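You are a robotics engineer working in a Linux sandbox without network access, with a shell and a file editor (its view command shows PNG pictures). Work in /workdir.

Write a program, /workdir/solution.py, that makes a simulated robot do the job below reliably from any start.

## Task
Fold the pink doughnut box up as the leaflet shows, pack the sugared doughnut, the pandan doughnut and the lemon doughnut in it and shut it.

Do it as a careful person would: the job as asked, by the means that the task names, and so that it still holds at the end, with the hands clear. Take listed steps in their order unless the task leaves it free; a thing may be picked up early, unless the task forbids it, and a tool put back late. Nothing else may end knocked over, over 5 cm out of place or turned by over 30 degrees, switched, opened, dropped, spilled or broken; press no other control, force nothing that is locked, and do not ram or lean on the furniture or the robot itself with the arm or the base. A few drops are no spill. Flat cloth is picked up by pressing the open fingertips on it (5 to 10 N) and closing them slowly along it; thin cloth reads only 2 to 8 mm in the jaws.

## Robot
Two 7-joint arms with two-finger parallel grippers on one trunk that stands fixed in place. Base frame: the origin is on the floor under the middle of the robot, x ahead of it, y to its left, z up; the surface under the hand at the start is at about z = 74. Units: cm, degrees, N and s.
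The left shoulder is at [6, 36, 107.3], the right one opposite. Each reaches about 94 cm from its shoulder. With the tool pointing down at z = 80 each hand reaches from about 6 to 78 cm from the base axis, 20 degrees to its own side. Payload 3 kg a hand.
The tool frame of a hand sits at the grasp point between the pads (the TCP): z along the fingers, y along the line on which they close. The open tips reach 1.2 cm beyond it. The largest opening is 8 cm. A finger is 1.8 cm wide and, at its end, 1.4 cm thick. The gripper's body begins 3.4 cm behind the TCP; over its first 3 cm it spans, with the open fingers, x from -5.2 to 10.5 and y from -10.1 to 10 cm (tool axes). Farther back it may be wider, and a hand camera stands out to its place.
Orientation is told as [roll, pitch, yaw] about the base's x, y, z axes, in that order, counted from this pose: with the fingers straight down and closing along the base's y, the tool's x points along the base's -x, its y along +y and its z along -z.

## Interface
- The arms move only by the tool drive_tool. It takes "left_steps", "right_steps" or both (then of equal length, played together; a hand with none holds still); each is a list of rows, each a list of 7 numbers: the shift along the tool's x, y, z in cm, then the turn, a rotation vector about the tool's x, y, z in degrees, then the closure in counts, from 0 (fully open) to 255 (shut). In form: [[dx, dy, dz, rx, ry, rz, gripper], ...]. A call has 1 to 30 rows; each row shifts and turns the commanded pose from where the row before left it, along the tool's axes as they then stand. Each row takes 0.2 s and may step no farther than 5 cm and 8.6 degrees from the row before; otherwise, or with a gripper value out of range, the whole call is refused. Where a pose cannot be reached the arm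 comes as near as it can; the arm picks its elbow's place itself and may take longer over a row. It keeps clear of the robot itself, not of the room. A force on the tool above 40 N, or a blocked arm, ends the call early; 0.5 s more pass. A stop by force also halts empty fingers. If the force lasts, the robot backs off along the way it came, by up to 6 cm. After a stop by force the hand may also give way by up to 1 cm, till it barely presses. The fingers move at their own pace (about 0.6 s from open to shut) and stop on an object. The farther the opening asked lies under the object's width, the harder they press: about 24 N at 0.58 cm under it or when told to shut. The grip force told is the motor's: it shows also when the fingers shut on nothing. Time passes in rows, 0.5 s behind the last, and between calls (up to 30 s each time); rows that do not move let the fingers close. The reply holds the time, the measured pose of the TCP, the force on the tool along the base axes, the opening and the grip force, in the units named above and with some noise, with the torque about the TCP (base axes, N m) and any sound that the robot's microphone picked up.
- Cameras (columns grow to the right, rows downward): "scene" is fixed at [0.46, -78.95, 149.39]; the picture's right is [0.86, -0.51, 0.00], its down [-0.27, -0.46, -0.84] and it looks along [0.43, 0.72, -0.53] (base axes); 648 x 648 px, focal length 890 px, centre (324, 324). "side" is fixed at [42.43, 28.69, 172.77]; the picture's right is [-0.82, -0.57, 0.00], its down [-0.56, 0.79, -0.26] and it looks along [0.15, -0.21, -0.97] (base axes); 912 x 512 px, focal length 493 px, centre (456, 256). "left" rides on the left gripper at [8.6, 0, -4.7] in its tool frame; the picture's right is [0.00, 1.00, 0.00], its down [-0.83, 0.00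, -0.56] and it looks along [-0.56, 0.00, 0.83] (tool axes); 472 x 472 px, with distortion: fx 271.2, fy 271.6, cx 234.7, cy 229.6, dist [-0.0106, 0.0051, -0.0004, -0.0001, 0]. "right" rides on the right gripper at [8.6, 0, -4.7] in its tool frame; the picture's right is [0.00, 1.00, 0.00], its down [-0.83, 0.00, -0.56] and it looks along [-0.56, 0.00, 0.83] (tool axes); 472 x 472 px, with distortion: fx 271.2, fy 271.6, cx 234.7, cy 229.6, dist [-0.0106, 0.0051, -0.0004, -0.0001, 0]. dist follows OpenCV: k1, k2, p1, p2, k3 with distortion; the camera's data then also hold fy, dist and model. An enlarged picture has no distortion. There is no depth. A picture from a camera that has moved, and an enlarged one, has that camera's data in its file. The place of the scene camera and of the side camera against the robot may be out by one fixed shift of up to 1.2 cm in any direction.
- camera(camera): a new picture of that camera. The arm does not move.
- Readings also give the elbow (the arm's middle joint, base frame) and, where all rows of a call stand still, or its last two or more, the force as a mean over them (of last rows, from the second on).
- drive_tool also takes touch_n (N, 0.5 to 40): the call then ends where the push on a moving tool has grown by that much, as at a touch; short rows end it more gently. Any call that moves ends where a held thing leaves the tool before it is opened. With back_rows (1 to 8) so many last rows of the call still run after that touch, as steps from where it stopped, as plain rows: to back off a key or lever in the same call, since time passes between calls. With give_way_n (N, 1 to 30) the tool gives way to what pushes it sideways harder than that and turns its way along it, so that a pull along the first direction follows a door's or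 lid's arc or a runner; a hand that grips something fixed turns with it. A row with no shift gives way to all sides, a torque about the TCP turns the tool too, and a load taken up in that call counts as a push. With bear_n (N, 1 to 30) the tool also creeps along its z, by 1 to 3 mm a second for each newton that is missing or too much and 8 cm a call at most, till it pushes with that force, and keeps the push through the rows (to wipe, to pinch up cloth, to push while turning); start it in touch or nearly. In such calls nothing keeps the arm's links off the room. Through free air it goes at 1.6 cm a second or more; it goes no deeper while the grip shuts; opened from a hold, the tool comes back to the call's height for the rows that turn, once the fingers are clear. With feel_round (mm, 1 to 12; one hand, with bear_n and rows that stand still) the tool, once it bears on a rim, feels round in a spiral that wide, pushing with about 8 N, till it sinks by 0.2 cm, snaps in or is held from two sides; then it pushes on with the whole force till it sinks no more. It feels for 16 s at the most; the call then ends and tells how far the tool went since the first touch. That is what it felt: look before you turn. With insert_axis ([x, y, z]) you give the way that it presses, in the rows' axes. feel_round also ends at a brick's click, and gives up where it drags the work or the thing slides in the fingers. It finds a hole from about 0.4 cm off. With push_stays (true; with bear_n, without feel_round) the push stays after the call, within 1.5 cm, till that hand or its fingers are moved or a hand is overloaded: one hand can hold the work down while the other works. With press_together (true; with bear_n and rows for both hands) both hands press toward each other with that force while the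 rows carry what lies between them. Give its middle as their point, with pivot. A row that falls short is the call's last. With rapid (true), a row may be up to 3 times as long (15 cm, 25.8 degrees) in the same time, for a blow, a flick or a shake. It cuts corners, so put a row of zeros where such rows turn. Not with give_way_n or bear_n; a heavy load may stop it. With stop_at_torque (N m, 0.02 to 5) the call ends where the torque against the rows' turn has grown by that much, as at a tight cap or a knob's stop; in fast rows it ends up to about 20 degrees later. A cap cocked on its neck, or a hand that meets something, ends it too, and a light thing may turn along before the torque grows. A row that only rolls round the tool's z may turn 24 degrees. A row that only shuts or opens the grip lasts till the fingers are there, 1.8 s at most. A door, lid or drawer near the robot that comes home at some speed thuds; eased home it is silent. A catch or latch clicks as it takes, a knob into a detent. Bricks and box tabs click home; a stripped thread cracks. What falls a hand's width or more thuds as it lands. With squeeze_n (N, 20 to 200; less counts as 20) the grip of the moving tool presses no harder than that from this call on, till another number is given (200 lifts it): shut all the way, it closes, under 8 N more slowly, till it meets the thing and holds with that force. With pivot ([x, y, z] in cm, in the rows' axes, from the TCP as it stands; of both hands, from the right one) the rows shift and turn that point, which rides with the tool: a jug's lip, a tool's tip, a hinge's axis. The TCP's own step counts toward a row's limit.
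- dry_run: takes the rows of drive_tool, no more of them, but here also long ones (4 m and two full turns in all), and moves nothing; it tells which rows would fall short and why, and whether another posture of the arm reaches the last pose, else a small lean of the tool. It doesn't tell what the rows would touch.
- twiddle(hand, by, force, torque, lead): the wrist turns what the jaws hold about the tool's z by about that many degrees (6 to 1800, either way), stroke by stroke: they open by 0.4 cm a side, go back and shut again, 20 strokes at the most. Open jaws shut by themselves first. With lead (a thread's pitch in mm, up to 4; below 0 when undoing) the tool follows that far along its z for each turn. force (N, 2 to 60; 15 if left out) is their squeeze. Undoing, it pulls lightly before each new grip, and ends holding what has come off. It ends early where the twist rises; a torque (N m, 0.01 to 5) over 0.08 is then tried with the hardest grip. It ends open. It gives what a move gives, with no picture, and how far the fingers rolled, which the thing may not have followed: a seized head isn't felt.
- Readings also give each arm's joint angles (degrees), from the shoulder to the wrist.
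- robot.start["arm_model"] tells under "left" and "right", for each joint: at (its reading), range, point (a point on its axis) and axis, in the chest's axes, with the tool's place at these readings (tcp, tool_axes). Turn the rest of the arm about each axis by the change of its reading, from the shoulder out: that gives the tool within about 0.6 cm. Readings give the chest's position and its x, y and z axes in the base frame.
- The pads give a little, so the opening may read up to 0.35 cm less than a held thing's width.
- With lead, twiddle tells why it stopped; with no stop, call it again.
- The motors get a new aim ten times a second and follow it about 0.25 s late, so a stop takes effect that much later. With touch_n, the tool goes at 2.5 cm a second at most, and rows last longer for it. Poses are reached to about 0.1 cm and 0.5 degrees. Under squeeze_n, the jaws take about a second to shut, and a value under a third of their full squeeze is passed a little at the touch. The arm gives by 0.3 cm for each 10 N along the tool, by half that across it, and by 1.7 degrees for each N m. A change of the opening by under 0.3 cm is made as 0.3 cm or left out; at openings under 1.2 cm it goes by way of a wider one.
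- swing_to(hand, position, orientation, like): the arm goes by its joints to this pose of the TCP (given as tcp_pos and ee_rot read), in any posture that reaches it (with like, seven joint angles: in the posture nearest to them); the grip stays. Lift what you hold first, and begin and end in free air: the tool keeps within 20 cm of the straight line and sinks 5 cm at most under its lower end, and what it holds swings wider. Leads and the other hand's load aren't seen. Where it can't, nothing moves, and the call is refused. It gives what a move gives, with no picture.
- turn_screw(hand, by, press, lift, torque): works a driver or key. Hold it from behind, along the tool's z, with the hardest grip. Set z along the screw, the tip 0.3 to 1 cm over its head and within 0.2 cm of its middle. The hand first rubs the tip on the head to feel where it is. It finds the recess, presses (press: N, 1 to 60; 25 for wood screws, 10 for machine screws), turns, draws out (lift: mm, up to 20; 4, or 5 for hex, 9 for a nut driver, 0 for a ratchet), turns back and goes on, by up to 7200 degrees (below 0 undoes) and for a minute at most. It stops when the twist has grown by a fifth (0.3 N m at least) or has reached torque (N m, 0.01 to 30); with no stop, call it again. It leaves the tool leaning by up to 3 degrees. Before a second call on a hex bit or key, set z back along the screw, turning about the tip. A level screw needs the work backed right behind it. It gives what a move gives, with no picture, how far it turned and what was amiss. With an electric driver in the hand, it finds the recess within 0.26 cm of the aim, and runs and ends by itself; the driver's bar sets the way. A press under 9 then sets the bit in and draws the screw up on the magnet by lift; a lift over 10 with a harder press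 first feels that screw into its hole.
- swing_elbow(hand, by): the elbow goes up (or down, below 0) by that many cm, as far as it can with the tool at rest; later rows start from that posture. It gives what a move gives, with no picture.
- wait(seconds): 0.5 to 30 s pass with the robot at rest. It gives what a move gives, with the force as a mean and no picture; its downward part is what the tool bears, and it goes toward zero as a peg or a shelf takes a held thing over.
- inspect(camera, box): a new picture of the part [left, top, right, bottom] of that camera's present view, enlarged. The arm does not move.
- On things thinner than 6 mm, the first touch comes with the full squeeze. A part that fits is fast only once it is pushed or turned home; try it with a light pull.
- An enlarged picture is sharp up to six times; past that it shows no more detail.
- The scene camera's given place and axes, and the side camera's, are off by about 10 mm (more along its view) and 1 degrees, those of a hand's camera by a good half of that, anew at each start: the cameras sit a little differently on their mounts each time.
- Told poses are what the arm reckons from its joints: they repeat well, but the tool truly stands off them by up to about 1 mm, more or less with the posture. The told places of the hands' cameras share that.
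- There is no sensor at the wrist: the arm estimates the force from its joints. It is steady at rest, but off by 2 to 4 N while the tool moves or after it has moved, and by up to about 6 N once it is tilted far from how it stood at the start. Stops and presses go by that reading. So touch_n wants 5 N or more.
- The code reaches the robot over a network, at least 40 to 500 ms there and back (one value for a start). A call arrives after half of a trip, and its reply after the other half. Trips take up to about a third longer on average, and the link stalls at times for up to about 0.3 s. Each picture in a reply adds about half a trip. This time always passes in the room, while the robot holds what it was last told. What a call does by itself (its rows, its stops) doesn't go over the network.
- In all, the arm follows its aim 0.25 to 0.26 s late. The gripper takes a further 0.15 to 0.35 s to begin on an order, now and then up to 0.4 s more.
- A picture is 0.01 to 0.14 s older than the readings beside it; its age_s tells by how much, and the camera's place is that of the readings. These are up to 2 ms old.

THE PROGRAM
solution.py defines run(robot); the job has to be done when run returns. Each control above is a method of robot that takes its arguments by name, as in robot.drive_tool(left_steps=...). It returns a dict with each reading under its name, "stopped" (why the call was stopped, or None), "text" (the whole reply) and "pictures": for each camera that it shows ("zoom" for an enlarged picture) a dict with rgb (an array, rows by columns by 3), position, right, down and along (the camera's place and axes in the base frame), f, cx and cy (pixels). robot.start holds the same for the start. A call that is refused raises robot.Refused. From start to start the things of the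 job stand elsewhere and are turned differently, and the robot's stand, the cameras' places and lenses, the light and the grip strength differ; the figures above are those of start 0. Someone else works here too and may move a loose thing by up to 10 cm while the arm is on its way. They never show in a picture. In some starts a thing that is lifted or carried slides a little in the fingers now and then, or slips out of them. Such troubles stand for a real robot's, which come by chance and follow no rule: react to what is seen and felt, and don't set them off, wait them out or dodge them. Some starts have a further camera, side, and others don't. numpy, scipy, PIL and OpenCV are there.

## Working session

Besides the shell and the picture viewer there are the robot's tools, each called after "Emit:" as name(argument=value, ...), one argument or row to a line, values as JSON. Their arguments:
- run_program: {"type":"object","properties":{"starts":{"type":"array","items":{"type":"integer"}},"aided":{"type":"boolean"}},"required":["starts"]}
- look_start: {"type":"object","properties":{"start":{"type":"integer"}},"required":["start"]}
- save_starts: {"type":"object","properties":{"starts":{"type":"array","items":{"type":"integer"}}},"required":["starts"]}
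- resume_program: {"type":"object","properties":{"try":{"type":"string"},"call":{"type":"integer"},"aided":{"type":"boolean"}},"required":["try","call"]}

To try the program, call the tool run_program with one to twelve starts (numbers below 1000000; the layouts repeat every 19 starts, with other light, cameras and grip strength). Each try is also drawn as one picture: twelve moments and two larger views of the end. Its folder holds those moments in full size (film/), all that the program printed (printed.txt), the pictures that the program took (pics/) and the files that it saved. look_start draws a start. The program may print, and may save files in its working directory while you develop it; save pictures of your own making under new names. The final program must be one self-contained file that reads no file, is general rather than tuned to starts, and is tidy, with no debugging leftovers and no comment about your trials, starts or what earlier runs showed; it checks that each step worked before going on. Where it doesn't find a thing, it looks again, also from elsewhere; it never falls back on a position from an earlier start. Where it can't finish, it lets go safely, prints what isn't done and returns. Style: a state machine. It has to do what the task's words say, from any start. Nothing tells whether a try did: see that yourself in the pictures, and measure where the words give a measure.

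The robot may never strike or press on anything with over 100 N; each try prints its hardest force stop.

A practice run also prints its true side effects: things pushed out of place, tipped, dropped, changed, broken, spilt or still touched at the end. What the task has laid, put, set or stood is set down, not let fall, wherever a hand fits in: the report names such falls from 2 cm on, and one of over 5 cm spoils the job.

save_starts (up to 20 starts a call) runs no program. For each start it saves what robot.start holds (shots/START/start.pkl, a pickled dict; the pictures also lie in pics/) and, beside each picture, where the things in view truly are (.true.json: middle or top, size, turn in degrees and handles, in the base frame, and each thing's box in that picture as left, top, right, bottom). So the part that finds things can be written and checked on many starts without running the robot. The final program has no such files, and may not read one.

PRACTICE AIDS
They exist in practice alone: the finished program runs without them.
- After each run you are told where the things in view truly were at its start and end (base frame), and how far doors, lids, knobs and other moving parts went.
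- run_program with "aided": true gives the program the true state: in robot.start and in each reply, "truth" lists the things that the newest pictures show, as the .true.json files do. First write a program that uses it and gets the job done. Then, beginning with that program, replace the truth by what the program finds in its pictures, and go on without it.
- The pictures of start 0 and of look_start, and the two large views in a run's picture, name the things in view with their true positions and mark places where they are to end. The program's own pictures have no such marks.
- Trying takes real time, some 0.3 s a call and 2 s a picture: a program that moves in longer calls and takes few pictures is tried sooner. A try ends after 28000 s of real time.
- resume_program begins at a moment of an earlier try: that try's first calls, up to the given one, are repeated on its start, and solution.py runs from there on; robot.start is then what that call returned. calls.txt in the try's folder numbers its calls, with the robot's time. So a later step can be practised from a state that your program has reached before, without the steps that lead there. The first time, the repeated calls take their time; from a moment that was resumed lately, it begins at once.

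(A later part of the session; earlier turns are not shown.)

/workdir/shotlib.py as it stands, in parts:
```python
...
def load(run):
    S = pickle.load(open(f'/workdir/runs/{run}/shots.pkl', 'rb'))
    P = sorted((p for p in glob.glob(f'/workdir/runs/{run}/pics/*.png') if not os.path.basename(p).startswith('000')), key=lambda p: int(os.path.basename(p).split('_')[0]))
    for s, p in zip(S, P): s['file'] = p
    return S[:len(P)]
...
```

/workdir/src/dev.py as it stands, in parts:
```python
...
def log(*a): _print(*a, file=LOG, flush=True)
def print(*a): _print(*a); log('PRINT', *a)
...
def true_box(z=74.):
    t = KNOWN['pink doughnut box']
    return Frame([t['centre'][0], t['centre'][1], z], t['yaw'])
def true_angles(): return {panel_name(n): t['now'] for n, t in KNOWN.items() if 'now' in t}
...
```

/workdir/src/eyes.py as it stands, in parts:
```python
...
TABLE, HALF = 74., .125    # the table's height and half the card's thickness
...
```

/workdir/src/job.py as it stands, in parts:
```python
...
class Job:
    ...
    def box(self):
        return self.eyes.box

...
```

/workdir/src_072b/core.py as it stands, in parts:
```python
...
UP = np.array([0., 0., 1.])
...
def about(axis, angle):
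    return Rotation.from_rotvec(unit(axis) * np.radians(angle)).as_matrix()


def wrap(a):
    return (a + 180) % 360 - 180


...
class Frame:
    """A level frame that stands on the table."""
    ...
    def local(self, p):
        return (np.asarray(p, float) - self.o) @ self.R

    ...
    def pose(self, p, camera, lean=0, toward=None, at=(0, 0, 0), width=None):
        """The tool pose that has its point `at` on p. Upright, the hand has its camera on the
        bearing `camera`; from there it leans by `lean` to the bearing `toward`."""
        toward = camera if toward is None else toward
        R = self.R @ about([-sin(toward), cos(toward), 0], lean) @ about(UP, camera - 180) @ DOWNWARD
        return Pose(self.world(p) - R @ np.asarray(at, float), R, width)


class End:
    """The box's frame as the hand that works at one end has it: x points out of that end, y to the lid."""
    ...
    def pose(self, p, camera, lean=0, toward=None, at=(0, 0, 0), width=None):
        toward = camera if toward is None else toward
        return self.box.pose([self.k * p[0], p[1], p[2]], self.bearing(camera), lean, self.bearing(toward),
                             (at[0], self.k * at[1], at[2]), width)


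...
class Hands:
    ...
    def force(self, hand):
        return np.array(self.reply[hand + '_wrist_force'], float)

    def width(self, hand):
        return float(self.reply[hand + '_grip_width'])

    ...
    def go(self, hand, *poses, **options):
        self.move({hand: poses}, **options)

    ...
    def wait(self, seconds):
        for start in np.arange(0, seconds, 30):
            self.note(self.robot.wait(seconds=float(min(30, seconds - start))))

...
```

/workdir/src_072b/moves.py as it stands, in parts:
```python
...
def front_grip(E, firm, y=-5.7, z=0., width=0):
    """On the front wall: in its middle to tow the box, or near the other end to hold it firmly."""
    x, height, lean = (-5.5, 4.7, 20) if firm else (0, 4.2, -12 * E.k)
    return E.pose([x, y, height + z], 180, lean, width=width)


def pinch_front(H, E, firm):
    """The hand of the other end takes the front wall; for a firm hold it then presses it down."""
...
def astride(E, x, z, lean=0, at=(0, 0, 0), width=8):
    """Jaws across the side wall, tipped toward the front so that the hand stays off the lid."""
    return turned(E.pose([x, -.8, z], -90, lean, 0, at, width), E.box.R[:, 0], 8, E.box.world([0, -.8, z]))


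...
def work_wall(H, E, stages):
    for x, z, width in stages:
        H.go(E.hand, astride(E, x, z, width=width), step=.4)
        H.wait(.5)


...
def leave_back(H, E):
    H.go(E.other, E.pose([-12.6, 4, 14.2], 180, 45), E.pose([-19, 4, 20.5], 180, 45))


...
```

```bash
cd /workdir && cat src/aided.py | head -30; for s in 114 119 127 129; do echo == $s; a=$(grep -n "side_wall/stand_flap" runs/073_start$s/log.txt | head -1 | cut -d: -f2 | cut -d' ' -f1); ./w 073_start$s $((a-3)) $((a+32)) 190; done
```

```text
# ---------------------------------------------------------------- aided eyes (development only)
TABLE, HALF = 74., .125
EDGES = [30,24,25.5,25,23.5,29,30,29,24.5,40,35,33.5,24.5,25.5,29,29.5,25,30.5,30.5]
BLANKS = [(52.3,26.1,-143),(45.2,28.8,-116),(40,4.5,-85),(46.8,15.1,-56),(41.5,20.3,-73),(43.1,25.9,-90),(51.3,22.4,-108),(53.9,27.4,-67),(47.8,19.6,-115),(59.2,24.7,-126),(54.4,26,-108),(55.9,30.4,-14),(43.5,17.6,-135),(43.2,23.1,-99),(47.8,14,-30),(48.1,13.5,-71),(44.9,26.6,-117),(44.7,18.7,-126),(50.6,24.2,-56)]
NAMES = ['front', 'back', 'lid', 'tuck'] + [h + ' ' + p for h in SIDE for p in ('front ear', 'back ear', 'outer', 'top', 'inner', 'wing')]
class Eyes:
    def __init__(s, robot, H):
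        s.robot, s.H, s.box, s.angles, s.loose = robot, H, None, {n: 0. for n in NAMES}, ()
    def views(s):
        return [s.robot.camera(camera=h) for h in SIDE if s.H.pose(h).p[2] > TABLE + 9]
    def look(s, *free):
        s.views(); s.box = true_box(); s.angles.update(true_angles())
    def find_blank(s, views):
        s.box = true_box(); return True
    def study(s, views):
        s.box = true_box()
        i = np.argmin([np.hypot(*(s.box.o[:2] - b[:2])) + abs(s.box.yaw - b[2]) for b in BLANKS]); s.far = EDGES[i] + 49
        s.doughnuts = {n: np.array(KNOWN[n + ' doughnut']['centre']) for n in DOUGHNUTS}
    def find_doughnuts(s):
        s.robot.camera(camera='right'); s.doughnuts = {n: np.array(KNOWN[n + ' doughnut']['centre']) for n in DOUGHNUTS}
        log('   doughnuts', *[s.box.local(p) for p in s.doughnuts.values()]); return DOUGHNUTS
    def packed(s, n):
        return all(abs(s.box.local(s.doughnuts[n])[:2]) < [10, 5.5])
== 114
184 lift_flap t607 L(-30.02,-0.04,12.07)F(-1,2,-1)w8.0 
185 post t611 L(-20.9,-5.9,35.0)F(-2,3,-2)w8.0 
   look [ 0.04 -0.26] 0.1 [0.98] Louter=37/34 
187 stand_flap t615 L(-29.9,-0.1,12.0)F(-0,3,-0)w8.0 
188 stand_flap t617 L(-28.2,-0.9,6.4)F(-7,2,2)w7.9 Linner=4 Ltop=7
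189 stand_flap t623 L(-12.2,-0.9,9.3)F(-2,3,3)w8.0 LbackE=93 Linner=14 Louter=90 Ltop=45
190 let_go t625 R(5.6,-5.3,4.8)F(0,1,-3)w3.5 front=87
191 let_go t627 R(8.1,-5.3,11.6)F(0,0,-2)w3.5 Ltop=47
192 prop_back t629 R(12.6,7.3,14.0)F(1,1,-3)w8.0 box(0.3,0.2,0.1)y1 Linner=10 Ltop=49
193 prop_back t632 R(12.6,-0.4,14.2)F(1,2,-3)w8.0 box(0.3,-0.5,0.1)y-4 LbackE=90
194 prop_back t638  box(0.3,-0.5,0.1)y-4 
195 roll_flap t640 L(-10.8,-1.1,7.1)F(-2,1,3)w8.0 box(0.9,-0.5,0.1)y-4 Ltop=98
196 roll_flap t642 L(-9.0,-1.1,7.1)F(-2,3,1)w4.2 box(0.1,-0.5,0.1)y-5 LfrontE=92 Linner=8
197 work_wall t645 L(-9.1,-1.0,4.1)F(-1,2,1)w3.8 box(0.2,-0.5,0.1)y-4 back=87 Linner=45
198 work_wall t646  box(0.2,-0.5,0.1)y-4 
199 work_wall t648 L(-9.6,-0.9,3.9)F(-1,2,0)w2.6 box(0.2,-0.4,0.1)y-4 Linner=60
200 work_wall t650  box(0.3,-0.4,0.1)y-4 
201 work_wall t652 L(-10.0,-1.0,4.1)F(-1,1,5)w1.6 box(0.3,-0.0,0.1)y-2 back=91 LfrontE=90 Linner=92 Ltop=77
202 work_wall t653  box(0.2,-0.0,0.1)y-2 
203 work_wall t655 L(-10.4,-0.9,4.1)F(-2,2,1)w1.2 Linner=104 Ltop=71 Rwing=3
204 work_wall t657  Lwing=-3
205 work_wall t658 L(-10.3,-0.9,4.1)F(-2,2,2)w1.2 Linner=106
206 work_wall t660  
207 work_wall t661 L(-10.4,-0.9,3.9)F(-2,0,18)w1.2 
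208 work_wall t663  
209 work_wall t665 L(-10.4,-0.8,3.9)F(-1,3,-0)w2.2 box(0.1,-0.0,0.1)y-2 
210 work_wall t666  box(0.1,-0.0,0.1)y-2 
211 push_home t668 L(-10.4,-0.8,3.8)F(-6,-4,30)w2.2 box(0.1,-0.0,0.1)y-2 
212 push_home t670  box(0.1,-0.0,0.1)y-2 
213 push_home t671 L(-10.4,-0.8,3.8)F(-4,-3,32)w2.2 box(0.1,-0.0,0.1)y-2 
214 push_home t673  box(0.1,-0.0,0.1)y-2 
215 work_wall t675 L(-10.0,-1.0,4.0)F(-1,2,0)w2.6 box(0.3,-0.1,0.1)y-2 
216 work_wall t677  box(0.3,-0.1,0.1)y-2 
217 work_wall t678 L(-9.0,-0.9,4.0)F(-1,2,-1)w3.8 box(0.3,-0.1,0.1)y-2 
218 work_wall t680  box(0.3,-0.1,0.1)y-2 
219 work_wall t681 L(-9.0,-0.9,4.0)F(-1,2,-1)w3.8 box(0.3,-0.1,0.1)y-2 
== 119
184 lift_flap t551 L(-30.02,0.17,12.09)F(0,-2,-0)w8.0 
185 post t554 L(-21.0,-6.1,35.0)F(-0,-1,-1)w8.0 
   look [-0.05 -0.11] -0.2 [0.96] Louter=37/34 
187 stand_flap t558 L(-30.1,0.0,12.0)F(-1,-1,1)w8.0 
188 stand_flap t559 L(-28.0,-0.7,6.3)F(-4,0,1)w8.0 
189 stand_flap t566 L(-12.3,-0.7,9.3)F(-3,-1,2)w8.0 LbackE=95 Linner=14 Louter=90 Ltop=45
190 let_go t568 R(5.6,-5.5,4.9)F(-0,-0,-1)w3.5 
191 let_go t570 R(8.1,-5.5,11.7)F(1,1,-1)w3.5 front=86 Linner=12 Ltop=47
192 prop_back t573 R(12.6,8.9,14.1)F(2,1,0)w8.0 box(0.4,0.0,0.1)y0 LbackE=91 Ltop=50
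193 prop_back t576 R(12.6,-0.2,14.2)F(1,1,1)w8.0 box(0.4,-0.5,0.1)y-3 Linner=9 Rwing=2
194 prop_back t581  box(0.4,-0.5,0.1)y-3 
195 roll_flap t582 L(-10.9,-0.9,7.2)F(1,0,4)w8.0 box(0.7,-0.5,0.1)y-3 Ltop=97
196 roll_flap t585 L(-9.0,-0.9,7.2)F(-3,-1,2)w4.2 box(-0.0,-0.5,0.1)y-3 back=87
197 work_wall t587 L(-9.1,-0.7,4.2)F(-1,-1,4)w3.8 box(0.2,-0.4,0.1)y-4 Linner=44
198 work_wall t588  box(0.2,-0.4,0.1)y-4 
199 work_wall t590 L(-9.7,-0.7,3.9)F(2,-0,0)w2.6 box(0.1,-0.4,0.1)y-4 Linner=59
200 work_wall t591  box(0.1,-0.4,0.2)y-4 
201 work_wall t593 L(-10.1,-0.7,4.0)F(0,-1,2)w1.9 box(0.1,-0.1,0.2)y-2 back=89 Linner=83 Ltop=84
202 work_wall t594  box(0.1,-0.1,0.1)y-2 Linner=88 Ltop=80
203 work_wall t595 L(-10.4,-0.8,4.2)F(-0,0,5)w0.9 Linner=112 Ltop=68
204 work_wall t596  
205 work_wall t599 L(-10.5,-0.8,4.2)F(-1,-1,1)w1.1 Linner=108
206 work_wall t600  
207 work_wall t601 L(-10.4,-0.7,3.8)F(-1,-7,19)w1.0 
208 work_wall t602  
209 work_wall t604 L(-10.4,-0.6,3.8)F(-1,-2,0)w2.2 
210 work_wall t605  
211 push_home t607 L(-10.4,-0.6,3.8)F(1,-6,30)w2.2 
212 push_home t608  
213 work_wall t610 L(-10.0,-0.7,4.0)F(-1,0,-2)w2.6 box(-0.2,-0.1,0.3)y-1t1 Linner=87 Ltop=72
214 work_wall t611  box(-0.2,-0.1,0.3)y-1t1 
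215 work_wall t613 L(-9.1,-0.7,4.1)F(-1,-1,0)w3.8 box(0.5,-0.1,0.1)y-1 Linner=79 Louter=88
216 work_wall t615  box(0.5,-0.1,0.1)y-1 
217 work_wall t615 L(-9.1,-0.7,4.1)F(-1,-1,0)w3.8 box(0.5,-0.1,0.1)y-1 
218 work_wall t617  box(0.5,-0.1,0.1)y-1 
219 work_wall t618 L(-9.6,-0.7,3.9)F(2,-0,1)w2.6 Linner=86 Ltop=74
== 127
186 lift_flap t607 L(-30.03,-0.11,11.93)F(-0,0,-1)w8.0 
187 post t610 L(-20.9,-6.3,35.0)F(-1,0,-1)w8.0 
   look [-0.05 -0.23] -0.8 [0.97] Louter=37/33 
189 stand_flap t614 L(-30.1,-0.1,12.0)F(-1,2,-0)w8.0 
190 stand_flap t616 L(-28.0,-0.8,6.2)F(-1,-0,-0)w7.9 
191 stand_flap t623 L(-12.2,-0.8,9.3)F(-0,2,1)w8.0 LbackE=93 Linner=14 Louter=90 Ltop=45
192 let_go t625 R(5.6,-5.3,4.8)F(-1,-1,-1)w3.5 front=86
193 let_go t626 R(8.1,-5.3,11.7)F(1,1,-1)w3.5 
194 prop_back t630 R(12.7,7.8,14.2)F(0,-0,-1)w8.0 box(0.4,0.2,0.1)y1 LbackE=91 Linner=10 Ltop=48
195 prop_back t633 R(12.7,0.0,14.2)F(-1,2,0)w8.0 box(0.4,-0.3,0.1)y-3 Rwing=2
196 prop_back t638  box(0.4,-0.4,0.1)y-3 
197 roll_flap t640 L(-10.9,-1.0,7.2)F(1,3,3)w8.0 box(0.9,-0.4,0.1)y-3 Ltop=97
198 roll_flap t642 L(-9.0,-1.0,7.1)F(-2,1,1)w4.2 box(0.1,-0.4,0.1)y-3 back=87 Linner=8
199 work_wall t646 L(-9.1,-0.8,4.1)F(0,1,2)w3.8 box(0.2,-0.3,0.1)y-3 Linner=44
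200 work_wall t647  box(0.2,-0.3,0.1)y-3 
201 work_wall t649 L(-9.6,-0.8,3.9)F(0,1,2)w2.6 box(0.4,-0.1,0.2)y-2 Linner=67 Ltop=91
202 work_wall t650  box(0.3,-0.1,0.1)y-2 Linner=63 Ltop=95
203 work_wall t652 L(-10.0,-0.8,4.0)F(1,1,1)w1.7 box(0.3,0.0,0.1)y-1 back=90 Linner=92 Ltop=77
204 work_wall t653  
205 work_wall t655 L(-10.4,-0.8,4.1)F(0,0,1)w0.9 Linner=111 Ltop=70
206 work_wall t656  
207 work_wall t658 L(-10.4,-0.8,4.1)F(-0,0,-2)w0.9 
208 work_wall t659  
209 work_wall t661 L(-10.4,-0.8,4.1)F(-1,-8,24)w0.9 
210 work_wall t662  
211 work_wall t665 L(-10.5,-0.8,4.1)F(-1,1,-1)w2.2 
212 work_wall t666  
213 push_home t668 L(-10.4,-0.8,3.7)F(-4,-8,29)w2.2 Linner=108
214 push_home t670  
215 work_wall t672 L(-10.0,-0.8,4.0)F(0,0,-2)w2.6 Linner=89
216 work_wall t673  box(-0.1,0.1,0.3)y-1t1 
217 work_wall t675 L(-9.1,-0.8,4.0)F(1,2,1)w3.8 box(0.6,0.1,0.1)y-1 Linner=81 Louter=88
218 work_wall t676  box(0.6,0.1,0.1)y-1 
219 work_wall t677 L(-9.1,-0.8,4.0)F(1,2,1)w3.8 box(0.6,0.1,0.1)y-1 
220 work_wall t679  box(0.6,0.1,0.1)y-1 
221 work_wall t680 L(-9.7,-0.8,3.9)F(-0,1,0)w2.6 box(0.3,0.1,0.1)y-1 Linner=86 Ltop=73
== 129
216 lift_flap t640 L(-30.05,-0.05,11.97)F(2,1,0)w8.0 box(0.0,0.3,0.2)y-0 
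217 post t643 L(-20.9,-6.0,34.9)F(1,1,0)w8.0 
   look [ 0.05 -0.35] -0.0 [0.98] Louter=37/33 
219 stand_flap t647 L(-30.0,-0.0,12.0)F(1,0,-0)w8.0 box(-0.1,0.5,0.2)y0 
220 stand_flap t649 L(-28.1,-0.8,6.4)F(-5,0,3)w7.9 box(0.0,0.5,0.1)y0 Linner=5 Louter=30 Ltop=10
221 stand_flap t655 L(-12.3,-0.8,9.4)F(-2,1,2)w8.0 box(-0.1,0.5,0.1)y0 LbackE=91 Linner=13 Louter=90 Ltop=45
222 let_go t656 R(5.6,-5.2,4.7)F(1,1,1)w3.5 box(0.0,0.4,0.1)y1 front=87
223 let_go t658 R(8.1,-5.2,11.8)F(1,2,-1)w3.5 box(0.0,0.4,0.1)y1 front=84
224 prop_back t660 R(12.6,7.2,14.2)F(1,3,2)w8.0 box(0.2,0.4,0.1)y1 Linner=10 Ltop=47
225 prop_back t664 R(12.7,0.1,14.2)F(1,3,1)w8.0 box(0.3,-0.1,0.1)y-3 lid=11 Rwing=2
226 prop_back t668  box(0.3,-0.1,0.1)y-3 
227 roll_flap t670 L(-10.8,-0.9,7.3)F(2,1,3)w8.0 box(0.8,-0.1,0.1)y-4 Linner=18 Ltop=90
228 roll_flap t673 L(-9.0,-1.0,7.2)F(-1,0,2)w4.1 box(-0.1,-0.2,0.1)y-4 Linner=14
229 work_wall t675 L(-9.0,-0.8,4.1)F(-0,-2,4)w3.8 box(0.1,-0.1,0.1)y-4 back=88 Linner=48 Ltop=96
230 work_wall t676  box(0.1,-0.1,0.1)y-4 
231 work_wall t678 L(-9.6,-0.8,3.9)F(1,-1,2)w2.5 box(0.2,-0.1,0.1)y-3 front=86 LfrontE=90 Linner=61
232 work_wall t680  box(0.2,-0.1,0.1)y-3 
233 work_wall t681 L(-10.1,-0.7,4.0)F(1,-1,3)w2.0 box(-0.1,-0.0,0.2)y-3 Linner=79 Ltop=86
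234 work_wall t682  box(-0.1,-0.0,0.2)y-3 
235 work_wall t685 L(-10.4,-0.8,4.2)F(-1,0,4)w1.2 box(-0.1,0.3,0.2)y-1 back=91 front=84 Linner=105 Ltop=70
236 work_wall t686  box(0.0,0.3,0.2)y-1 
237 work_wall t688 L(-10.3,-0.8,4.1)F(0,-0,0)w1.0 Linner=109 Lwing=-2
238 work_wall t690  
239 work_wall t691 L(-10.5,-0.7,3.8)F(-4,-3,18)w1.1 box(-0.1,0.2,0.1)y-2 
240 work_wall t692  box(0.0,0.2,0.1)y-2 
241 work_wall t694 L(-10.5,-0.7,3.8)F(1,1,1)w2.1 box(-0.1,0.2,0.1)y-2 
242 work_wall t695  box(-0.1,0.2,0.1)y-2 
243 push_home t697 L(-10.5,-0.7,3.8)F(-3,-3,30)w2.1 box(-0.1,0.2,0.1)y-2 
244 push_home t699  box(-0.1,0.2,0.1)y-2 
245 work_wall t700 L(-10.0,-0.8,4.1)F(0,-1,-0)w2.5 box(0.3,-0.0,0.1)y-2 
246 work_wall t702  box(0.3,-0.0,0.1)y-2 
247 work_wall t703 L(-9.1,-0.8,4.1)F(1,0,1)w3.8 box(0.3,-0.0,0.1)y-2 
248 work_wall t704  box(0.3,-0.0,0.1)y-2 
249 work_wall t706 L(-9.1,-0.8,4.1)F(1,0,1)w3.8 box(0.3,-0.0,0.1)y-2 
250 work_wall t707  box(0.3,-0.0,0.1)y-2 
251 work_wall t708 L(-9.6,-0.8,3.9)F(0,1,-0)w2.5 box(0.3,-0.0,0.1)y-2 
```

```bash
cd /workdir && for s in 114 115 116 119 120 123 124 125 126 127 129; do echo == $s; grep -E -B1 "click|PRINT" runs/073_start$s/log.txt | sed -E 's/J\([^)]*\)//' | grep -v "^--" | grep -v "tip_lid\|out of reach" | cut -c1-170; done; ./w 073_start114 219 245 190; ./w 073_start129 251 300 190
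```

```text
== 114
229 side_wall/push_home/work_wall t696 L(-10.3,-0.8,3.7)F(-1,-1,16)w1.0 box(0.3,-0.0,0.1)y-2 Linner=99 Ltop=81
   ! 229 heard: click, click
304 give_up/withdraw t852 L(-19.7,-9.4,34.7)F(-1,3,-0)w8.0 box(-0.3,0.6,0.1)y-2 
PRINT Not done: side_wall right and all that comes after it.
== 115
202 side_wall/push_home/work_wall t647 L(-10.4,-0.7,4.1)F(-2,-1,0)w1.0 box(0.0,0.2,0.2)y-0 front=88 Rwing=2
   ! 202 heard: click, click
279 give_up/withdraw t800 L(-20.0,-8.9,34.7)F(-3,-1,-1)w8.0 box(-0.4,0.5,0.1)y-2 
PRINT Not done: side_wall right and all that comes after it.
== 116
   look [-0.01 -0.07] -0.2 [0.94] front=3/1 
PRINT raise_front: the panel "front" stands at 3 degrees
288 side_wall/push_home/work_wall t742 L(-10.2,-0.8,3.7)F(1,1,2)w0.9 box(0.2,0.1,0.2)y-1 Linner=99 Ltop=81
   ! 288 heard: click, click stopped in row 3 (left hand): the held thing left the tool; the commanded pose is now the measured one
364 give_up/withdraw t881 L(-20.0,-9.1,34.6)F(2,-0,2)w8.0 box(-0.3,0.4,0.1)y-2 
PRINT Not done: side_wall right and all that comes after it.
== 119
   look [ 0.08 -0.04] 0.1 [0.44, 0.9] Louter=49/50 
PRINT side_wall left: the panel "left outer" stands at 49 degrees
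292 side_wall/push_home/work_wall t734 L(-10.2,-0.7,3.7)F(1,-3,14)w1.0 box(0.4,0.0,0.2)y-0 front=88 Linner=99 Ltop=81
   ! 292 heard: click, click
366 give_up/withdraw t865 L(-19.5,-10.1,34.6)F(0,-0,-2)w8.0 box(-0.5,0.4,0.1)y-2 
PRINT Not done: side_wall right and all that comes after it.
== 120
204 side_wall/push_home/work_wall t583 L(-10.4,-0.7,3.7)F(3,-4,17)w0.9 box(0.1,0.2,0.2)y-1 front=88 Linner=98 Ltop=82
   ! 204 heard: click, click
279 give_up/withdraw t707 L(-20.6,-7.2,34.7)F(0,-0,0)w8.0 box(-0.3,0.1,0.1)y0 
PRINT Not done: side_wall right and all that comes after it.
== 123
214 side_wall/push_home t613 L(-10.4,-0.7,3.5)F(-2,-4,26)w2.2 box(0.1,0.1,0.2)y-0 front=88 Linner=90 Ltop=91
   ! 214 heard: click, click
288 give_up/withdraw/settle* t744 L(-21.0,-6.3,34.7)F(-1,-1,-0)w8.0 box(0.0,0.1,0.1)y-0 
PRINT Not done: side_wall right and all that comes after it.
== 124
216 side_wall/push_home/work_wall t602 L(-10.3,-0.7,3.7)F(-0,-4,16)w1.0 box(0.2,0.0,0.2)y-1 Linner=98 Ltop=82
   ! 216 heard: click, click
290 give_up/withdraw t725 L(-20.6,-7.4,34.7)F(-1,0,0)w8.0 box(-0.2,0.3,0.1)y-1 
PRINT Not done: side_wall right and all that comes after it.
== 125
260 side_wall/push_home t672 L(-10.4,-0.8,3.5)F(-0,-5,26)w2.2 box(0.2,-0.0,0.2)y-1 front=88 Linner=90 Ltop=91
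   ! 260 heard: click, click
331 give_up/withdraw t801 L(-21.0,-6.4,34.7)F(2,-0,1)w8.0 box(-0.2,-0.0,0.1)y0 
PRINT Not done: side_wall right and all that comes after it.
== 126
   look [ 0.04 -0.2 ] -0.2 [0.95] front=-1/0 
PRINT raise_front: the panel "front" stands at -1 degrees
241 side_wall/push_home/work_wall t634 L(-10.3,-0.7,3.7)F(-2,-1,13)w0.9 box(0.3,0.2,0.1)y-1 front=87 Linner=99 Ltop=81
   ! 241 heard: click, click
315 give_up/withdraw t754 L(-20.3,-8.1,34.7)F(0,1,0)w8.0 box(-0.3,0.5,0.1)y-3 
PRINT Not done: side_wall right and all that comes after it.
== 127
   look [ 0.01 -0.2 ] 0.1 [0.49, 0.89] LfrontE=96/86 Louter=49/51 
PRINT side_wall left: the panel "left outer" stands at 49 degrees
300 side_wall/push_home/work_wall t822 L(-10.3,-0.8,3.6)F(-0,0,-1)w2.2 box(0.3,-0.1,0.1)y-1 front=88 Linner=97 Ltop=83
   ! 300 heard: click, click
372 give_up/withdraw t967 L(-19.6,-9.6,34.7)F(1,1,-1)w8.0 box(-0.3,0.5,0.1)y-2 lid=11
PRINT Not done: side_wall right and all that comes after it.
== 129
   look [ 0.03 -0.25] -0.3 [0.93] front=0/1 
PRINT raise_front: the panel "front" stands at 0 degrees
   look [ 0.11 -0.28] 0.3 [0.62, 0.95] Louter=88/90 
PRINT side_wall left: the tabs have not clicked into their slots
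   look [ 0.13 -0.26] -0.1 [0.84] Louter=50/52 LfrontE=96/86 
PRINT side_wall left: the panel "left outer" stands at 50 degrees
   look [ 0.13 -0.21] -0.0 [0.89] Louter=50/51 LfrontE=96/86 
PRINT side_wall left: the panel "left outer" stands at 50 degrees
470 give_up/withdraw t1076 R(21.5,-4.6,35.0)F(2,-0,-0)w8.0 box(-0.1,0.2,0.1)y0 
PRINT Not done: side_wall left and all that comes after it.
219 work_wall t681 L(-9.0,-0.9,4.0)F(-1,2,-1)w3.8 box(0.3,-0.1,0.1)y-2 
220 work_wall t682  box(0.3,-0.1,0.1)y-2 
221 work_wall t683 L(-9.6,-0.9,3.9)F(1,3,-0)w2.6 box(0.6,-0.1,0.1)y-2 
222 work_wall t685  box(0.6,-0.1,0.1)y-2 
223 work_wall t686 L(-10.0,-0.9,4.0)F(-0,2,0)w1.5 box(0.6,-0.1,0.1)y-2 
224 work_wall t688  box(0.6,-0.1,0.1)y-2 
225 work_wall t689 L(-10.3,-0.9,4.1)F(-2,2,-1)w1.0 box(0.2,-0.0,0.2)y-2 Linner=110
226 work_wall t691  box(0.3,0.2,0.2)y-1t1 Linner=104 Ltop=76 Lwing=-1
227 work_wall t693 L(-10.3,-0.9,4.1)F(-1,2,-1)w1.0 box(0.2,-0.0,0.2)y-2 
228 work_wall t694  box(0.2,-0.0,0.2)y-2 
229 work_wall t696 L(-10.3,-0.8,3.7)F(-1,-1,16)w1.0 box(0.3,-0.0,0.1)y-2 Linner=99 Ltop=81
   ! 229 heard: click, click
230 work_wall t697  box(0.3,-0.0,0.1)y-2 
231 work_wall t700 L(-10.3,-0.8,3.7)F(-1,2,1)w2.2 box(0.3,-0.0,0.1)y-2 
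232 work_wall t702  box(0.3,-0.0,0.1)y-2 
233 leave_wall t704 L(-24.0,-3.2,16.2)F(-1,3,-0)w3.0 box(0.2,0.3,0.1)y-5 
234 leave_back t706 R(19.0,3.9,20.3)F(-1,1,-3)w8.0 box(0.2,0.3,0.1)y-5 
235 post t709 L(-21.0,-6.0,35.1)F(-1,3,-1)w8.0 R(21.1,-6.2,34.9)F(-0,0,-2)w8.0 box(0.2,0.3,0.1)y-5 
236 settle* t711 L(-21.0,-6.0,35.1)F(-2,3,-1)w8.0 box(0.2,0.3,0.1)y-5 
237 settle* t716 R(21.1,-6.0,34.9)F(1,1,-1)w8.0 box(0.2,0.3,0.1)y-5 
   look [ 0.02 -0.05] 0.5 [0.96] Louter=90/90 
240 approach t719 L(-5.6,-11.1,26.7)F(-0,2,2)w7.0 
241 approach t721 L(-5.4,-7.4,10.7)F(-1,2,2)w7.0 
   look [ 0.02 -0.02] 0.4 [0.95] 
243 pinch_front t725 L(-5.4,-5.6,5.1)F(0,3,0)w0.3 front=90
244 pinch_front t726 L(-5.4,-5.5,5.0)F(0,0,9)w0.3 
   look [ 0.06 -0.14] 0.9 [0.95] 
251 work_wall t708 L(-9.6,-0.8,3.9)F(0,1,-0)w2.5 box(0.3,-0.0,0.1)y-2 
252 work_wall t710  box(0.3,-0.0,0.1)y-2 
253 work_wall t711 L(-10.1,-0.8,4.0)F(0,-1,-1)w1.4 box(0.5,-0.0,0.1)y-2 
254 work_wall t712  box(0.4,-0.0,0.1)y-2 
255 work_wall t714 L(-10.4,-0.8,4.1)F(1,-1,0)w0.9 box(0.1,0.3,0.2)y-1 
256 work_wall t715  box(0.1,0.3,0.2)y-1 
257 work_wall t717 L(-10.4,-0.8,4.1)F(1,-1,-2)w1.0 
258 work_wall t718  
259 work_wall t720 L(-10.4,-0.8,3.9)F(2,-6,21)w1.0 
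260 work_wall t721  
261 work_wall t723 L(-10.4,-0.7,3.9)F(-0,-0,-0)w2.2 box(0.1,0.1,0.1)y-2 
262 work_wall t724  box(0.1,0.1,0.1)y-2 
263 push_home t726 L(-10.4,-0.7,3.8)F(-1,-5,30)w2.2 box(0.1,0.1,0.1)y-2 
264 push_home t728  box(0.1,0.1,0.1)y-2 
265 work_wall t730 L(-10.1,-0.8,4.0)F(-0,0,-1)w2.6 box(0.2,0.1,0.1)y-2 
266 work_wall t731  box(0.2,0.1,0.1)y-2 
267 work_wall t732 L(-9.1,-0.8,4.1)F(0,1,-1)w3.8 box(0.2,0.1,0.1)y-2 
268 work_wall t734  box(0.2,0.1,0.1)y-2 
269 work_wall t735 L(-9.1,-0.8,4.1)F(0,1,-1)w3.8 box(0.2,0.1,0.1)y-2 
270 work_wall t736  box(0.2,0.1,0.1)y-2 
271 work_wall t738 L(-9.6,-0.8,3.9)F(-0,-0,0)w2.6 box(0.3,0.1,0.1)y-2 
272 work_wall t739  box(0.3,0.1,0.1)y-2 
273 work_wall t741 L(-10.1,-0.8,4.0)F(1,1,-0)w1.5 box(0.3,0.1,0.1)y-2 
274 work_wall t742  box(0.3,0.1,0.1)y-2 
275 work_wall t744 L(-10.4,-0.8,4.1)F(1,-0,0)w0.9 box(0.1,0.3,0.2)y-1 
276 work_wall t745  box(0.1,0.3,0.2)y-1 
277 work_wall t747 L(-10.4,-0.8,4.1)F(-0,-2,1)w1.0 
278 work_wall t748  
279 work_wall t749 L(-10.4,-0.8,3.9)F(-0,-5,20)w1.0 
280 work_wall t751  
281 work_wall t752 L(-10.4,-0.7,3.9)F(0,0,-0)w2.2 
282 work_wall t754  
283 push_home t755 L(-10.4,-0.7,3.8)F(-3,-7,30)w2.2 box(0.0,0.1,0.1)y-2 
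284 push_home t757  box(0.0,0.1,0.1)y-2 
285 work_wall t759 L(-10.0,-0.9,4.0)F(-0,-0,-1)w2.6 box(0.2,0.1,0.1)y-2 
286 work_wall t760  box(0.2,0.1,0.1)y-2 
287 work_wall t762 L(-9.1,-0.9,4.1)F(-1,-0,0)w3.8 box(0.2,0.1,0.1)y-2 
288 work_wall t763  box(0.2,0.1,0.1)y-2 
289 unroll_flap t768 L(-19.8,-2.2,12.1)F(-1,0,-0)w6.0 box(0.2,-0.0,0.1)y-2 
290 leave_back t769 R(19.0,4.0,20.5)F(-0,3,1)w8.0 box(0.2,-0.0,0.1)y-2 
291 post t773 L(-21.0,-6.2,35.0)F(-1,-0,0)w8.0 R(21.0,-6.0,35.1)F(-1,-1,0)w8.0 box(0.2,-0.0,0.1)y-2 
292 settle* t778 L(-21.0,-6.1,35.0)F(1,1,0)w8.0 box(0.2,-0.0,0.1)y-2 
293 settle* t782 R(21.1,-6.0,35.1)F(0,-0,-0)w8.0 box(0.2,-0.0,0.1)y-2 
   look [ 0.11 -0.28] 0.3 [0.62, 0.95] Louter=88/90 
PRINT side_wall left: the tabs have not clicked into their slots
296 withdraw t786 L(-20.8,-6.7,35.0)F(0,1,0)w8.0 box(-0.1,0.3,0.1)y-0 
297 withdraw t787 R(21.1,-5.4,35.0)F(1,0,-1)w8.0 box(-0.1,0.3,0.1)y-0 
   look [ 0.12 -0.26] 0.3 [0.94] Louter=90/90 
300 approach t790 R(5.5,-11.0,26.8)F(1,1,1)w7.0 box(-0.1,0.3,0.1)y-0 
```

```bash
cd /workdir && cat src/exp.py build.sh; ls runs/073_start129; sed -n 225,232p runs/073_start129/calls.txt | cut -c1-200; python3 - <<'EOF'
import pickle
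S=pickle.load(open('/workdir/runs/073_start129/shots.pkl','rb'))
s=[s for s in S if s['n']>290][0]
for n,t in s['known'].items():
    if 'box' in n and ('left' in n or n.endswith('box') or 'front wall' in n or 'back wall' in n): print(n,t)
EOF
```

```text
def show(tag):
    A = true_angles(); H = JOB[0].H
    log('      ', tag, ' '.join(f'{k}={A[n]:.1f}' for k, n in (('b', 'back'), ('f', 'front'), ('o', 'left outer'), ('t', 'left top'), ('i', 'left inner'), ('bE', 'left back ear'))),
        f"z={JOB[0].box.local(H.pose('left').p)[2]:.2f} w={H.width('left'):.2f} Fz={H.force('left')[2]:.0f} heard={H.heard} R={H.force('right') @ JOB[0].box.R} yaw={wrap(true_box().yaw - JOB[0].box.yaw):.1f}")
def START(job):
    H, eyes = job.H, job.eyes
    eyes.look(); job.grip = ('front', 'right'); E = End(job.box, 'left')
    def pose(x, z, lean=0, at=(0, 0, 0), width=8, y=-.8, tilt=8):
        return turned(E.pose([x, y, z], -90, lean, 0, at, width), E.box.R[:, 0], tilt, E.box.world([0, y, z]))
    def clamp(x, z, width):
        H.go(E.hand, pose(x, z, width=width), step=.4); H.wait(.5); show(f'clamp {x} {z} {width}')
    def stay(*ts):
        for t in ts:
            H.wait(t); show(f'wait {t}')
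            if H.heard: raise Late
    H.closure['left'] = H.counts(.9)
    show('start')
    clamp(10.4, 4, 0)
    job.release(); show('released'); 
    O = End(job.box, 'right')
    lay_hand(H, O, 10, 0)
    H.go('right', level(O, 18, 11.5, 4.1, 3), level(O, 10, 11.5, 4.1, 3), step=2); show('behind')
    for y in (9.2, 8.8, 8.4, 8.0, 7.6):
        H.go('right', level(O, 10, y, 4.1, 3), step=.5); show(f'push {y}')
        if true_angles()['back'] > 89: break
    clamp(10.4, 4, .9); clamp(10.4, 3, .9); stay(2, 3)
    return None,
#!/bin/bash
cd /workdir/src && cat "$@" > ../solution.py && python3 -m py_compile ../solution.py
calls.txt
film
film.png
log.txt
pics
printed.txt
shots.pkl
solution.py
225 663.6 s drive_tool
226 668.4 s wait
227 670.2 s drive_tool
228 672.7 s drive_tool
229 675.1 s drive_tool
230 676.4 s wait
231 678.2 s drive_tool
232 679.5 s wait
pink doughnut box {'name': 'pink doughnut box', 'centre': [49.9, 19.9, 74.1], 'size': [21.6, 11.3, 0.3], 'yaw': -92.0, 'tilt': 0, 'foot_top_z': [74.0, 74.3], 'call': 294}
pink doughnut box back wall {'name': 'pink doughnut box back wall', 'centre': [55.5, 19.7, 77.4], 'moves': 'turns', 'axis': [-0.03, -1.0, 0.0], 'pivot': [55.6, 19.7, 74.1], 'now': 91.0, 'shut_open': [90.0, 0.0], 'call': 288}
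pink doughnut box left back ear {'name': 'pink doughnut box left back ear', 'centre': [53.4, 30.3, 77.2], 'handles': [[51.4, 30.4, 76.8]], 'moves': 'turns', 'axis': [-0.02, 0.0, 1.0], 'pivot': [55.9, 30.2, 77.5], 'now': 89.5, 'shut_open': [90.0, 0.0], 'call': 294}
pink doughnut box left lid wing {'name': 'pink doughnut box left lid wing', 'centre': [54.9, 31.8, 86.1], 'handles': [[54.9, 34.2, 87.2]], 'moves': 'turns', 'axis': [-0.19, 0.01, 0.98], 'pivot': [54.8, 29.4, 85.9], 'now': -2.7, 'shut_open': [90.0, 0.0], 'call': 294}
pink doughnut box left outer wall {'name': 'pink doughnut box left outer wall', 'centre': [50.3, 30.7, 77.4], 'moves': 'turns', 'axis': [1.0, -0.03, 0.0], 'pivot': [50.3, 30.7, 74.1], 'now': 89.8, 'shut_open': [90.0, 0.0], 'call': 294}
pink doughnut box front wall {'name': 'pink doughnut box front wall', 'centre': [43.9, 20.1, 77.4], 'moves': 'turns', 'axis': [0.03, 1.0, 0.0], 'pivot': [44.3, 20.0, 74.1], 'now': 83.6, 'shut_open': [90.0, 0.0], 'call': 288}
pink doughnut box left front ear {'name': 'pink doughnut box left front ear', 'centre': [46.8, 30.5, 77.5], 'handles': [[48.7, 30.5, 77.4]], 'moves': 'turns', 'axis': [0.11, 0.0, -0.99], 'pivot': [44.3, 30.6, 77.5], 'now': 89.5, 'shut_open': [90.0, 0.0], 'call': 294}
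pink doughnut box left wall top {'name': 'pink doughnut box left wall top', 'centre': [50.3, 30.4, 80.8], 'moves': 'turns', 'axis': [1.0, -0.03, 0.0], 'pivot': [50.3, 30.7, 80.7], 'now': 69.7, 'shut_open': [90.0, 0.0], 'call': 294}
pink doughnut box left inner wall {'name': 'pink doughnut box left inner wall', 'centre': [50.3, 30.0, 77.7], 'handles': [[50.3, 29.9, 75.3]], 'moves': 'turns', 'axis': [1.0, -0.03, 0.0], 'pivot': [50.3, 30.1, 80.9], 'now': 109.0, 'shut_open': [90.0, 0.0], 'call': 294}
```

```bash
cd /workdir && cat > src/exp.py <<'EOF'

def show(tag):
    A = true_angles(); H = JOB[0].H
    log('      ', tag, ' '.join(f'{k}={A[n]:.1f}' for k, n in (('b', 'back'), ('f', 'front'), ('o', 'left outer'), ('t', 'left top'), ('i', 'left inner'), ('bE', 'left back ear'), ('fE', 'left front ear'), ('lid', 'lid'))),
        f"z={JOB[0].box.local(H.pose('left').p)[2]:.2f} w={H.width('left'):.2f} Fz={H.force('left')[2]:.0f} heard={H.heard} R={H.force('right') @ JOB[0].box.R} yaw={wrap(true_box().yaw - JOB[0].box.yaw):.1f}")
def frame_from(measured, unit_pose):
    Q = measured.R @ unit_pose.R.T; yaw = np.degrees(np.arctan2(Q[1, 0] - Q[0, 1], Q[0, 0] + Q[1, 1]))
    o = measured.p - about(UP, yaw) @ unit_pose.p; return Frame([o[0], o[1], TABLE], yaw)
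def START(job):
    H, eyes = job.H, job.eyes
    eyes.box = frame_from(H.pose('left'), astride(End(Frame([0, 0, 0], 0), 'left'), 10.4, 4)); E = End(job.box, 'left')
    H.closure['left'] = 255
    H.wait(.5); show('start')
    leave_back(H, E); show('left back')
    H.go('right', front_grip(E, True, -7.5, 14, 7), front_grip(E, True, -7.5, 6, 7)); show('over')
    pinch_front(H, E, True); show('pinched')
    for z, w in ((4, .9), (3, .9), (3, 2.2)):
        work_wall(H, E, ((10.4, z, w),)); show(f'{z} {w}')
    return None,
EOF
./build.sh core.py eyes.py moves.py job.py dev.py exp.py
```

```text
(no output)
```

Emit:
resume_program(
  try="073_start129",
  call=236,
  aided=true,
)

```text
start 129: the program crashed; ended at 688 s after 1 calls; force stops 1, the hardest at 40 N; side effects: donut box right dust is still touched; donut box left side is still touched; donut box left inner is still touched; picture: runs/074_start129/film.png
truly, at the start (base frame, cm): pink doughnut box middle [48.1, 13.5, 74.1], turned -71.0 degrees; sugared doughnut middle [54.5, -24.4, 76.3], turned -102.0 degrees; pink doughnut box inside top [48.5, 13.7, 74.3], turned -71.0 degrees; pandan doughnut middle [63.1, -26.2, 76.3], turned -102.0 degrees; lemon doughnut middle [71.7, -28.0, 76.3], turned -102.0 degrees; pink doughnut box back wall middle [56.5, 16.5, 74.1], turned to -0.0 degrees (shut 90.0, open 0.0); pink doughnut box lid middle [64.8, 19.3, 74.1], turned to -0.0 degrees (shut 90.0, open 0.0); pink doughnut box right back ear middle [60.7, 4.1, 74.1], turned to 0.0 degrees (shut 90.0, open 0.0); pink doughnut box left back ear middle [52.1, 28.7, 74.1], turned to 0.0 degrees (shut 90.0, open 0.0); pink doughnut box right lid wing middle [68.8, 7.9, 74.1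], turned to 0.0 degrees (shut 90.0, open 0.0); pink doughnut box left lid wing middle [60.8, 30.8, 74.1], turned to 0.0 degrees (shut 90.0, open 0.0); pink doughnut box tuck flap middle [72.7, 22.1, 74.1], turned to -0.0 degrees (shut 90.0, open 0.0); pink doughnut box right outer wall middle [52.7, 0.2, 74.1], turned to -0.0 degrees (shut 90.0, open 0.0); pink doughnut box left outer wall middle [43.5, 26.8, 74.1], turned to -0.0 degrees (shut 90.0, open 0.0); pink doughnut box front wall middle [39.7, 10.6, 74.1], turned to 0.0 degrees (shut 90.0, open 0.0); pink doughnut box right wall top middle [53.9, -3.2, 74.1], turned to 0.0 degrees (shut 90.0, open 0.0)
truly, at the end (base frame, cm): pink doughnut box middle [50.1, 20.1, 74.2], turned -91.0 degrees; sugared doughnut middle [54.5, -24.4, 76.3], turned -102.0 degrees; pink doughnut box inside top [50.5, 20.1, 74.3], turned -91.0 degrees; pandan doughnut middle [63.1, -26.2, 76.3], turned -102.0 degrees; lemon doughnut middle [71.7, -28.0, 76.3], turned -102.0 degrees; pink doughnut box left inner wall middle [50.4, 30.1, 77.7], turned to 106.3 degrees (shut 90.0, open 0.0); pink doughnut box left outer wall middle [50.4, 30.9, 77.4], turned to 90.0 degrees (shut 90.0, open 0.0); pink doughnut box left front ear middle [46.9, 30.7, 77.5], turned to 89.9 degrees (shut 90.0, open 0.0); pink doughnut box left wall top middle [50.4, 30.6, 80.8], turned to 69.6 degrees (shut 90.0, open 0.0); pink doughnut box left back ear middle [53.4, 30.6, 77.2], turned to 89.6 degrees (shut 90.0, open 0.0); pink doughnut box right lid wing middle [54.1, 7.9, 86.0], turned to 3.6 degrees (shut 90.0, open 0.0); pink doughnut box left lid wing middle [54.8, 32.1, 86.1], turned to -2.0 degrees (shut 90.0, open 0.0); pink doughnut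 box front wall middle [44.1, 20.2, 77.4], turned to 83.8 degrees (shut 90.0, open 0.0); pink doughnut box right back ear middle [53.1, 8.9, 77.2], turned to 74.0 degrees (shut 90.0, open 0.0); pink doughnut box right front ear middle [46.4, 9.7, 77.5], turned to 90.6 degrees (shut 90.0, open 0.0); pink doughnut box back wall middle [55.7, 20.0, 77.4], turned to 91.2 degrees (shut 90.0, open 0.0)
truly, parts that move: pink doughnut box back wall turns from 90 (shut) to 0 (open) degrees: -0 at the start, -0 to 146.6 on the way, 91.2 at the end; pink doughnut box lid turns from 90 (shut) to 0 (open) degrees: -0 at the start, -0 to 25.6 on the way, 11.7 at the end; pink doughnut box right back ear turns from 90 (shut) to 0 (open) degrees: 0 at the start, -25.1 to 125.6 on the way, 74 at the end; pink doughnut box left back ear turns from 90 (shut) to 0 (open) degrees: 0 at the start, -25.1 to 138.1 on the way, 89.6 at the end; pink doughnut box right lid wing turns from 90 (shut) to 0 (open) degrees: 0 at the start, 0 to 3.6 on the way, 3.6 at the end; pink doughnut box left lid wing turns from 90 (shut) to 0 (open) degrees: 0 at the start, -2 to 0.2 on the way, -2 at the end; pink doughnut box tuck flap turns from 90 (shut) to 0 (open) degrees: -0 at the start, -0 to 4.5 on the way, 0.5 at the end; pink doughnut box right outer wall turns from 90 (shut) to 0 (open) degrees: -0 at the start, -2.1 to 0.5 on the way, 0.1 at the end
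Traceback (most recent call last):
  File "solution.py", line 1449, in run
    with suppress(Late): job.run(*START(job))
                                  ~~~~~^^^^^
  File "solution.py", line 1464, in START
    H.wait(.5); show('start')
                ~~~~^^^^^^^^^
  File "solution.py", line 1455, in show
    log('      ', tag, ' '.join(f'{k}={A[n]:.1f}' for k, n in (('b', 'back'), ('f', 'front'), ('o', 'left outer'), ('t', 'left top'), ('i', 'left inner'), ('bE', 'left back ear'), ('fE', 'left front ear'), ('lid', 'lid'))),
                       ~~~~~~~~^^^^^^^^^^^^^^^^^^^^^^^^^^^^^^^^^^^^^^^^^^^^^^^^^^^^^^^^^^^^^^^^^^^^^^^^^^^^^^^^^^^^^^^^^^^^^^^^^^^^^^^^^^^^^^^^^^^^^^^^^^^^^^^^^^^^^^^^^^^^^^^^^^^^^^^^^^^^^^^^^^^^^^^^^^^^^^^^^^^^^^^^^^^^^^^
  File "solution.py", line 1455, in <genexpr>
    log('      ', tag, ' '.join(f'{k}={A[n]:.1f}' for k, n in (('b', 'back'), ('f', 'front'), ('o', 'left outer'), ('t', 'left top'), ('i', 'left inner'), ('bE', 'left back ear'), ('fE', 'left front ear'), ('lid', 'lid'))),
                                       ~^^^
KeyError: 'lid'
```

```bash
cd /workdir && sed -i "s/{A\[n\]:.1f}/{A.get(n, -99):.1f}/" src/exp.py && ./build.sh core.py eyes.py moves.py job.py dev.py exp.py
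```

```text
(no output)
```

Emit:
resume_program(
  try="073_start129",
  call=236,
  aided=true,
)

```text
start 129: the program crashed; ended at 692 s after 3 calls; force stops 1, the hardest at 40 N; side effects: donut box left side is still touched; donut box left inner is still touched; picture: runs/075_start129/film.png
truly, at the start (base frame, cm): pink doughnut box middle [48.1, 13.5, 74.1], turned -71.0 degrees; sugared doughnut middle [54.5, -24.4, 76.3], turned -102.0 degrees; pink doughnut box inside top [48.5, 13.7, 74.3], turned -71.0 degrees; pandan doughnut middle [63.1, -26.2, 76.3], turned -102.0 degrees; lemon doughnut middle [71.7, -28.0, 76.3], turned -102.0 degrees; pink doughnut box back wall middle [56.5, 16.5, 74.1], turned to -0.0 degrees (shut 90.0, open 0.0); pink doughnut box lid middle [64.8, 19.3, 74.1], turned to -0.0 degrees (shut 90.0, open 0.0); pink doughnut box right back ear middle [60.7, 4.1, 74.1], turned to 0.0 degrees (shut 90.0, open 0.0); pink doughnut box left back ear middle [52.1, 28.7, 74.1], turned to 0.0 degrees (shut 90.0, open 0.0); pink doughnut box right lid wing middle [68.8, 7.9, 74.1], turned to 0.0 degrees (shut 90.0, open 0.0); pink doughnut box left lid wing middle [60.8, 30.8, 74.1], turned to 0.0 degrees (shut 90.0, open 0.0); pink doughnut box tuck flap middle [72.7, 22.1, 74.1], turned to -0.0 degrees (shut 90.0, open 0.0); pink doughnut box right outer wall middle [52.7, 0.2, 74.1], turned to -0.0 degrees (shut 90.0, open 0.0); pink doughnut box left outer wall middle [43.5, 26.8, 74.1], turned to -0.0 degrees (shut 90.0, open 0.0); pink doughnut box front wall middle [39.7, 10.6, 74.1], turned to 0.0 degrees (shut 90.0, open 0.0); pink doughnut box right wall top middle [53.9, -3.2, 74.1],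 turned to 0.0 degrees (shut 90.0, open 0.0)
truly, at the end (base frame, cm): pink doughnut box middle [50.7, 20.6, 74.3], turned -89.0 degrees; sugared doughnut middle [54.5, -24.4, 76.3], turned -102.0 degrees; pink doughnut box inside top [51.1, 20.7, 74.4], turned -89.0 degrees; pandan doughnut middle [63.1, -26.2, 76.3], turned -102.0 degrees; lemon doughnut middle [71.7, -28.0, 76.3], turned -102.0 degrees; pink doughnut box left inner wall middle [50.5, 30.9, 77.7], turned to 108.9 degrees (shut 90.0, open 0.0); pink doughnut box left outer wall middle [50.5, 31.5, 77.4], turned to 89.9 degrees (shut 90.0, open 0.0); pink doughnut box left front ear middle [47.0, 31.1, 77.5], turned to 89.5 degrees (shut 90.0, open 0.0); pink doughnut box left wall top middle [50.5, 31.2, 80.8], turned to 71.2 degrees (shut 90.0, open 0.0); pink doughnut box left back ear middle [53.6, 31.3, 77.2], turned to 89.6 degrees (shut 90.0, open 0.0); pink doughnut box left lid wing middle [54.9, 33.0, 86.0], turned to -1.5 degrees (shut 90.0, open 0.0); pink doughnut box front wall middle [44.7, 20.6, 77.5], turned to 83.7 degrees (shut 90.0, open 0.0); pink doughnut box tuck flap middle [53.1, 21.0, 94.3], turned to 0.8 degrees (shut 90.0, open 0.0); pink doughnut box back wall middle [56.3, 20.8, 77.6], turned to 90.7 degrees (shut 90.0, open 0.0); pink doughnut box lid middle [55.0, 20.9, 86.1], turned to 11.9 degrees (shut 90.0, open 0.0); pink doughnut box right lid wing middle [55.2, 8.8, 86.3], turned to 1.2 degrees (shut 90.0, open 0.0)
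truly, parts that move: pink doughnut box back wall turns from 90 (shut) to 0 (open) degrees: -0 at the start, -0 to 91.2 on the way, 90.7 at the end; pink doughnut box lid turns from 90 (shut) to 0 (open) degrees: -0 at the start, -0 to 11.9 on the way, 11.9 at the end; pink doughnut box right back ear turns from 90 (shut) to 0 (open) degrees: 0 at the start, 0 to 74 on the way, 73.9 at the end; pink doughnut box left back ear turns from 90 (shut) to 0 (open) degrees: 0 at the start, 0 to 89.6 on the way, 89.6 at the end; pink doughnut box right lid wing turns from 90 (shut) to 0 (open) degrees: 0 at the start, 0 to 3.6 on the way, 1.2 at the end; pink doughnut box left lid wing turns from 90 (shut) to 0 (open) degrees: 0 at the start, -2 to 0 on the way, -1.5 at the end; pink doughnut box tuck flap turns from 90 (shut) to 0 (open) degrees: -0 at the start, -0 to 0.8 on the way, 0.8 at the end; pink doughnut box right outer wall turns from 90 (shut) to 0 (open) degrees: -0 at the start, -0 to -0 on the way, -0 at the end
Traceback (most recent call last):
  File "solution.py", line 1449, in run
    with suppress(Late): job.run(*START(job))
                                  ~~~~~^^^^^
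  File "solution.py", line 1466, in START
    H.go('right', front_grip(E, True, -7.5, 14, 7), front_grip(E, True, -7.5, 6, 7)); show('over')
    ~~~~^^^^^^^^^^^^^^^^^^^^^^^^^^^^^^^^^^^^^^^^^^^^^^^^^^^^^^^^^^^^^^^^^^^^^^^^^^^^
  File "solution.py", line 185, in go
    self.move({hand: poses}, **options)
    ~~~~~~~~~^^^^^^^^^^^^^^^^^^^^^^^^^^
  File "solution.py", line 160, in move
    raise Trouble(stopped or 'a pose is out of reach')
<run_path>.Trouble: stopped in row 6 (right hand): the force on the tool passed its limit at 40 N (the readings are from after the stop); the commanded pose is now the measured one
```

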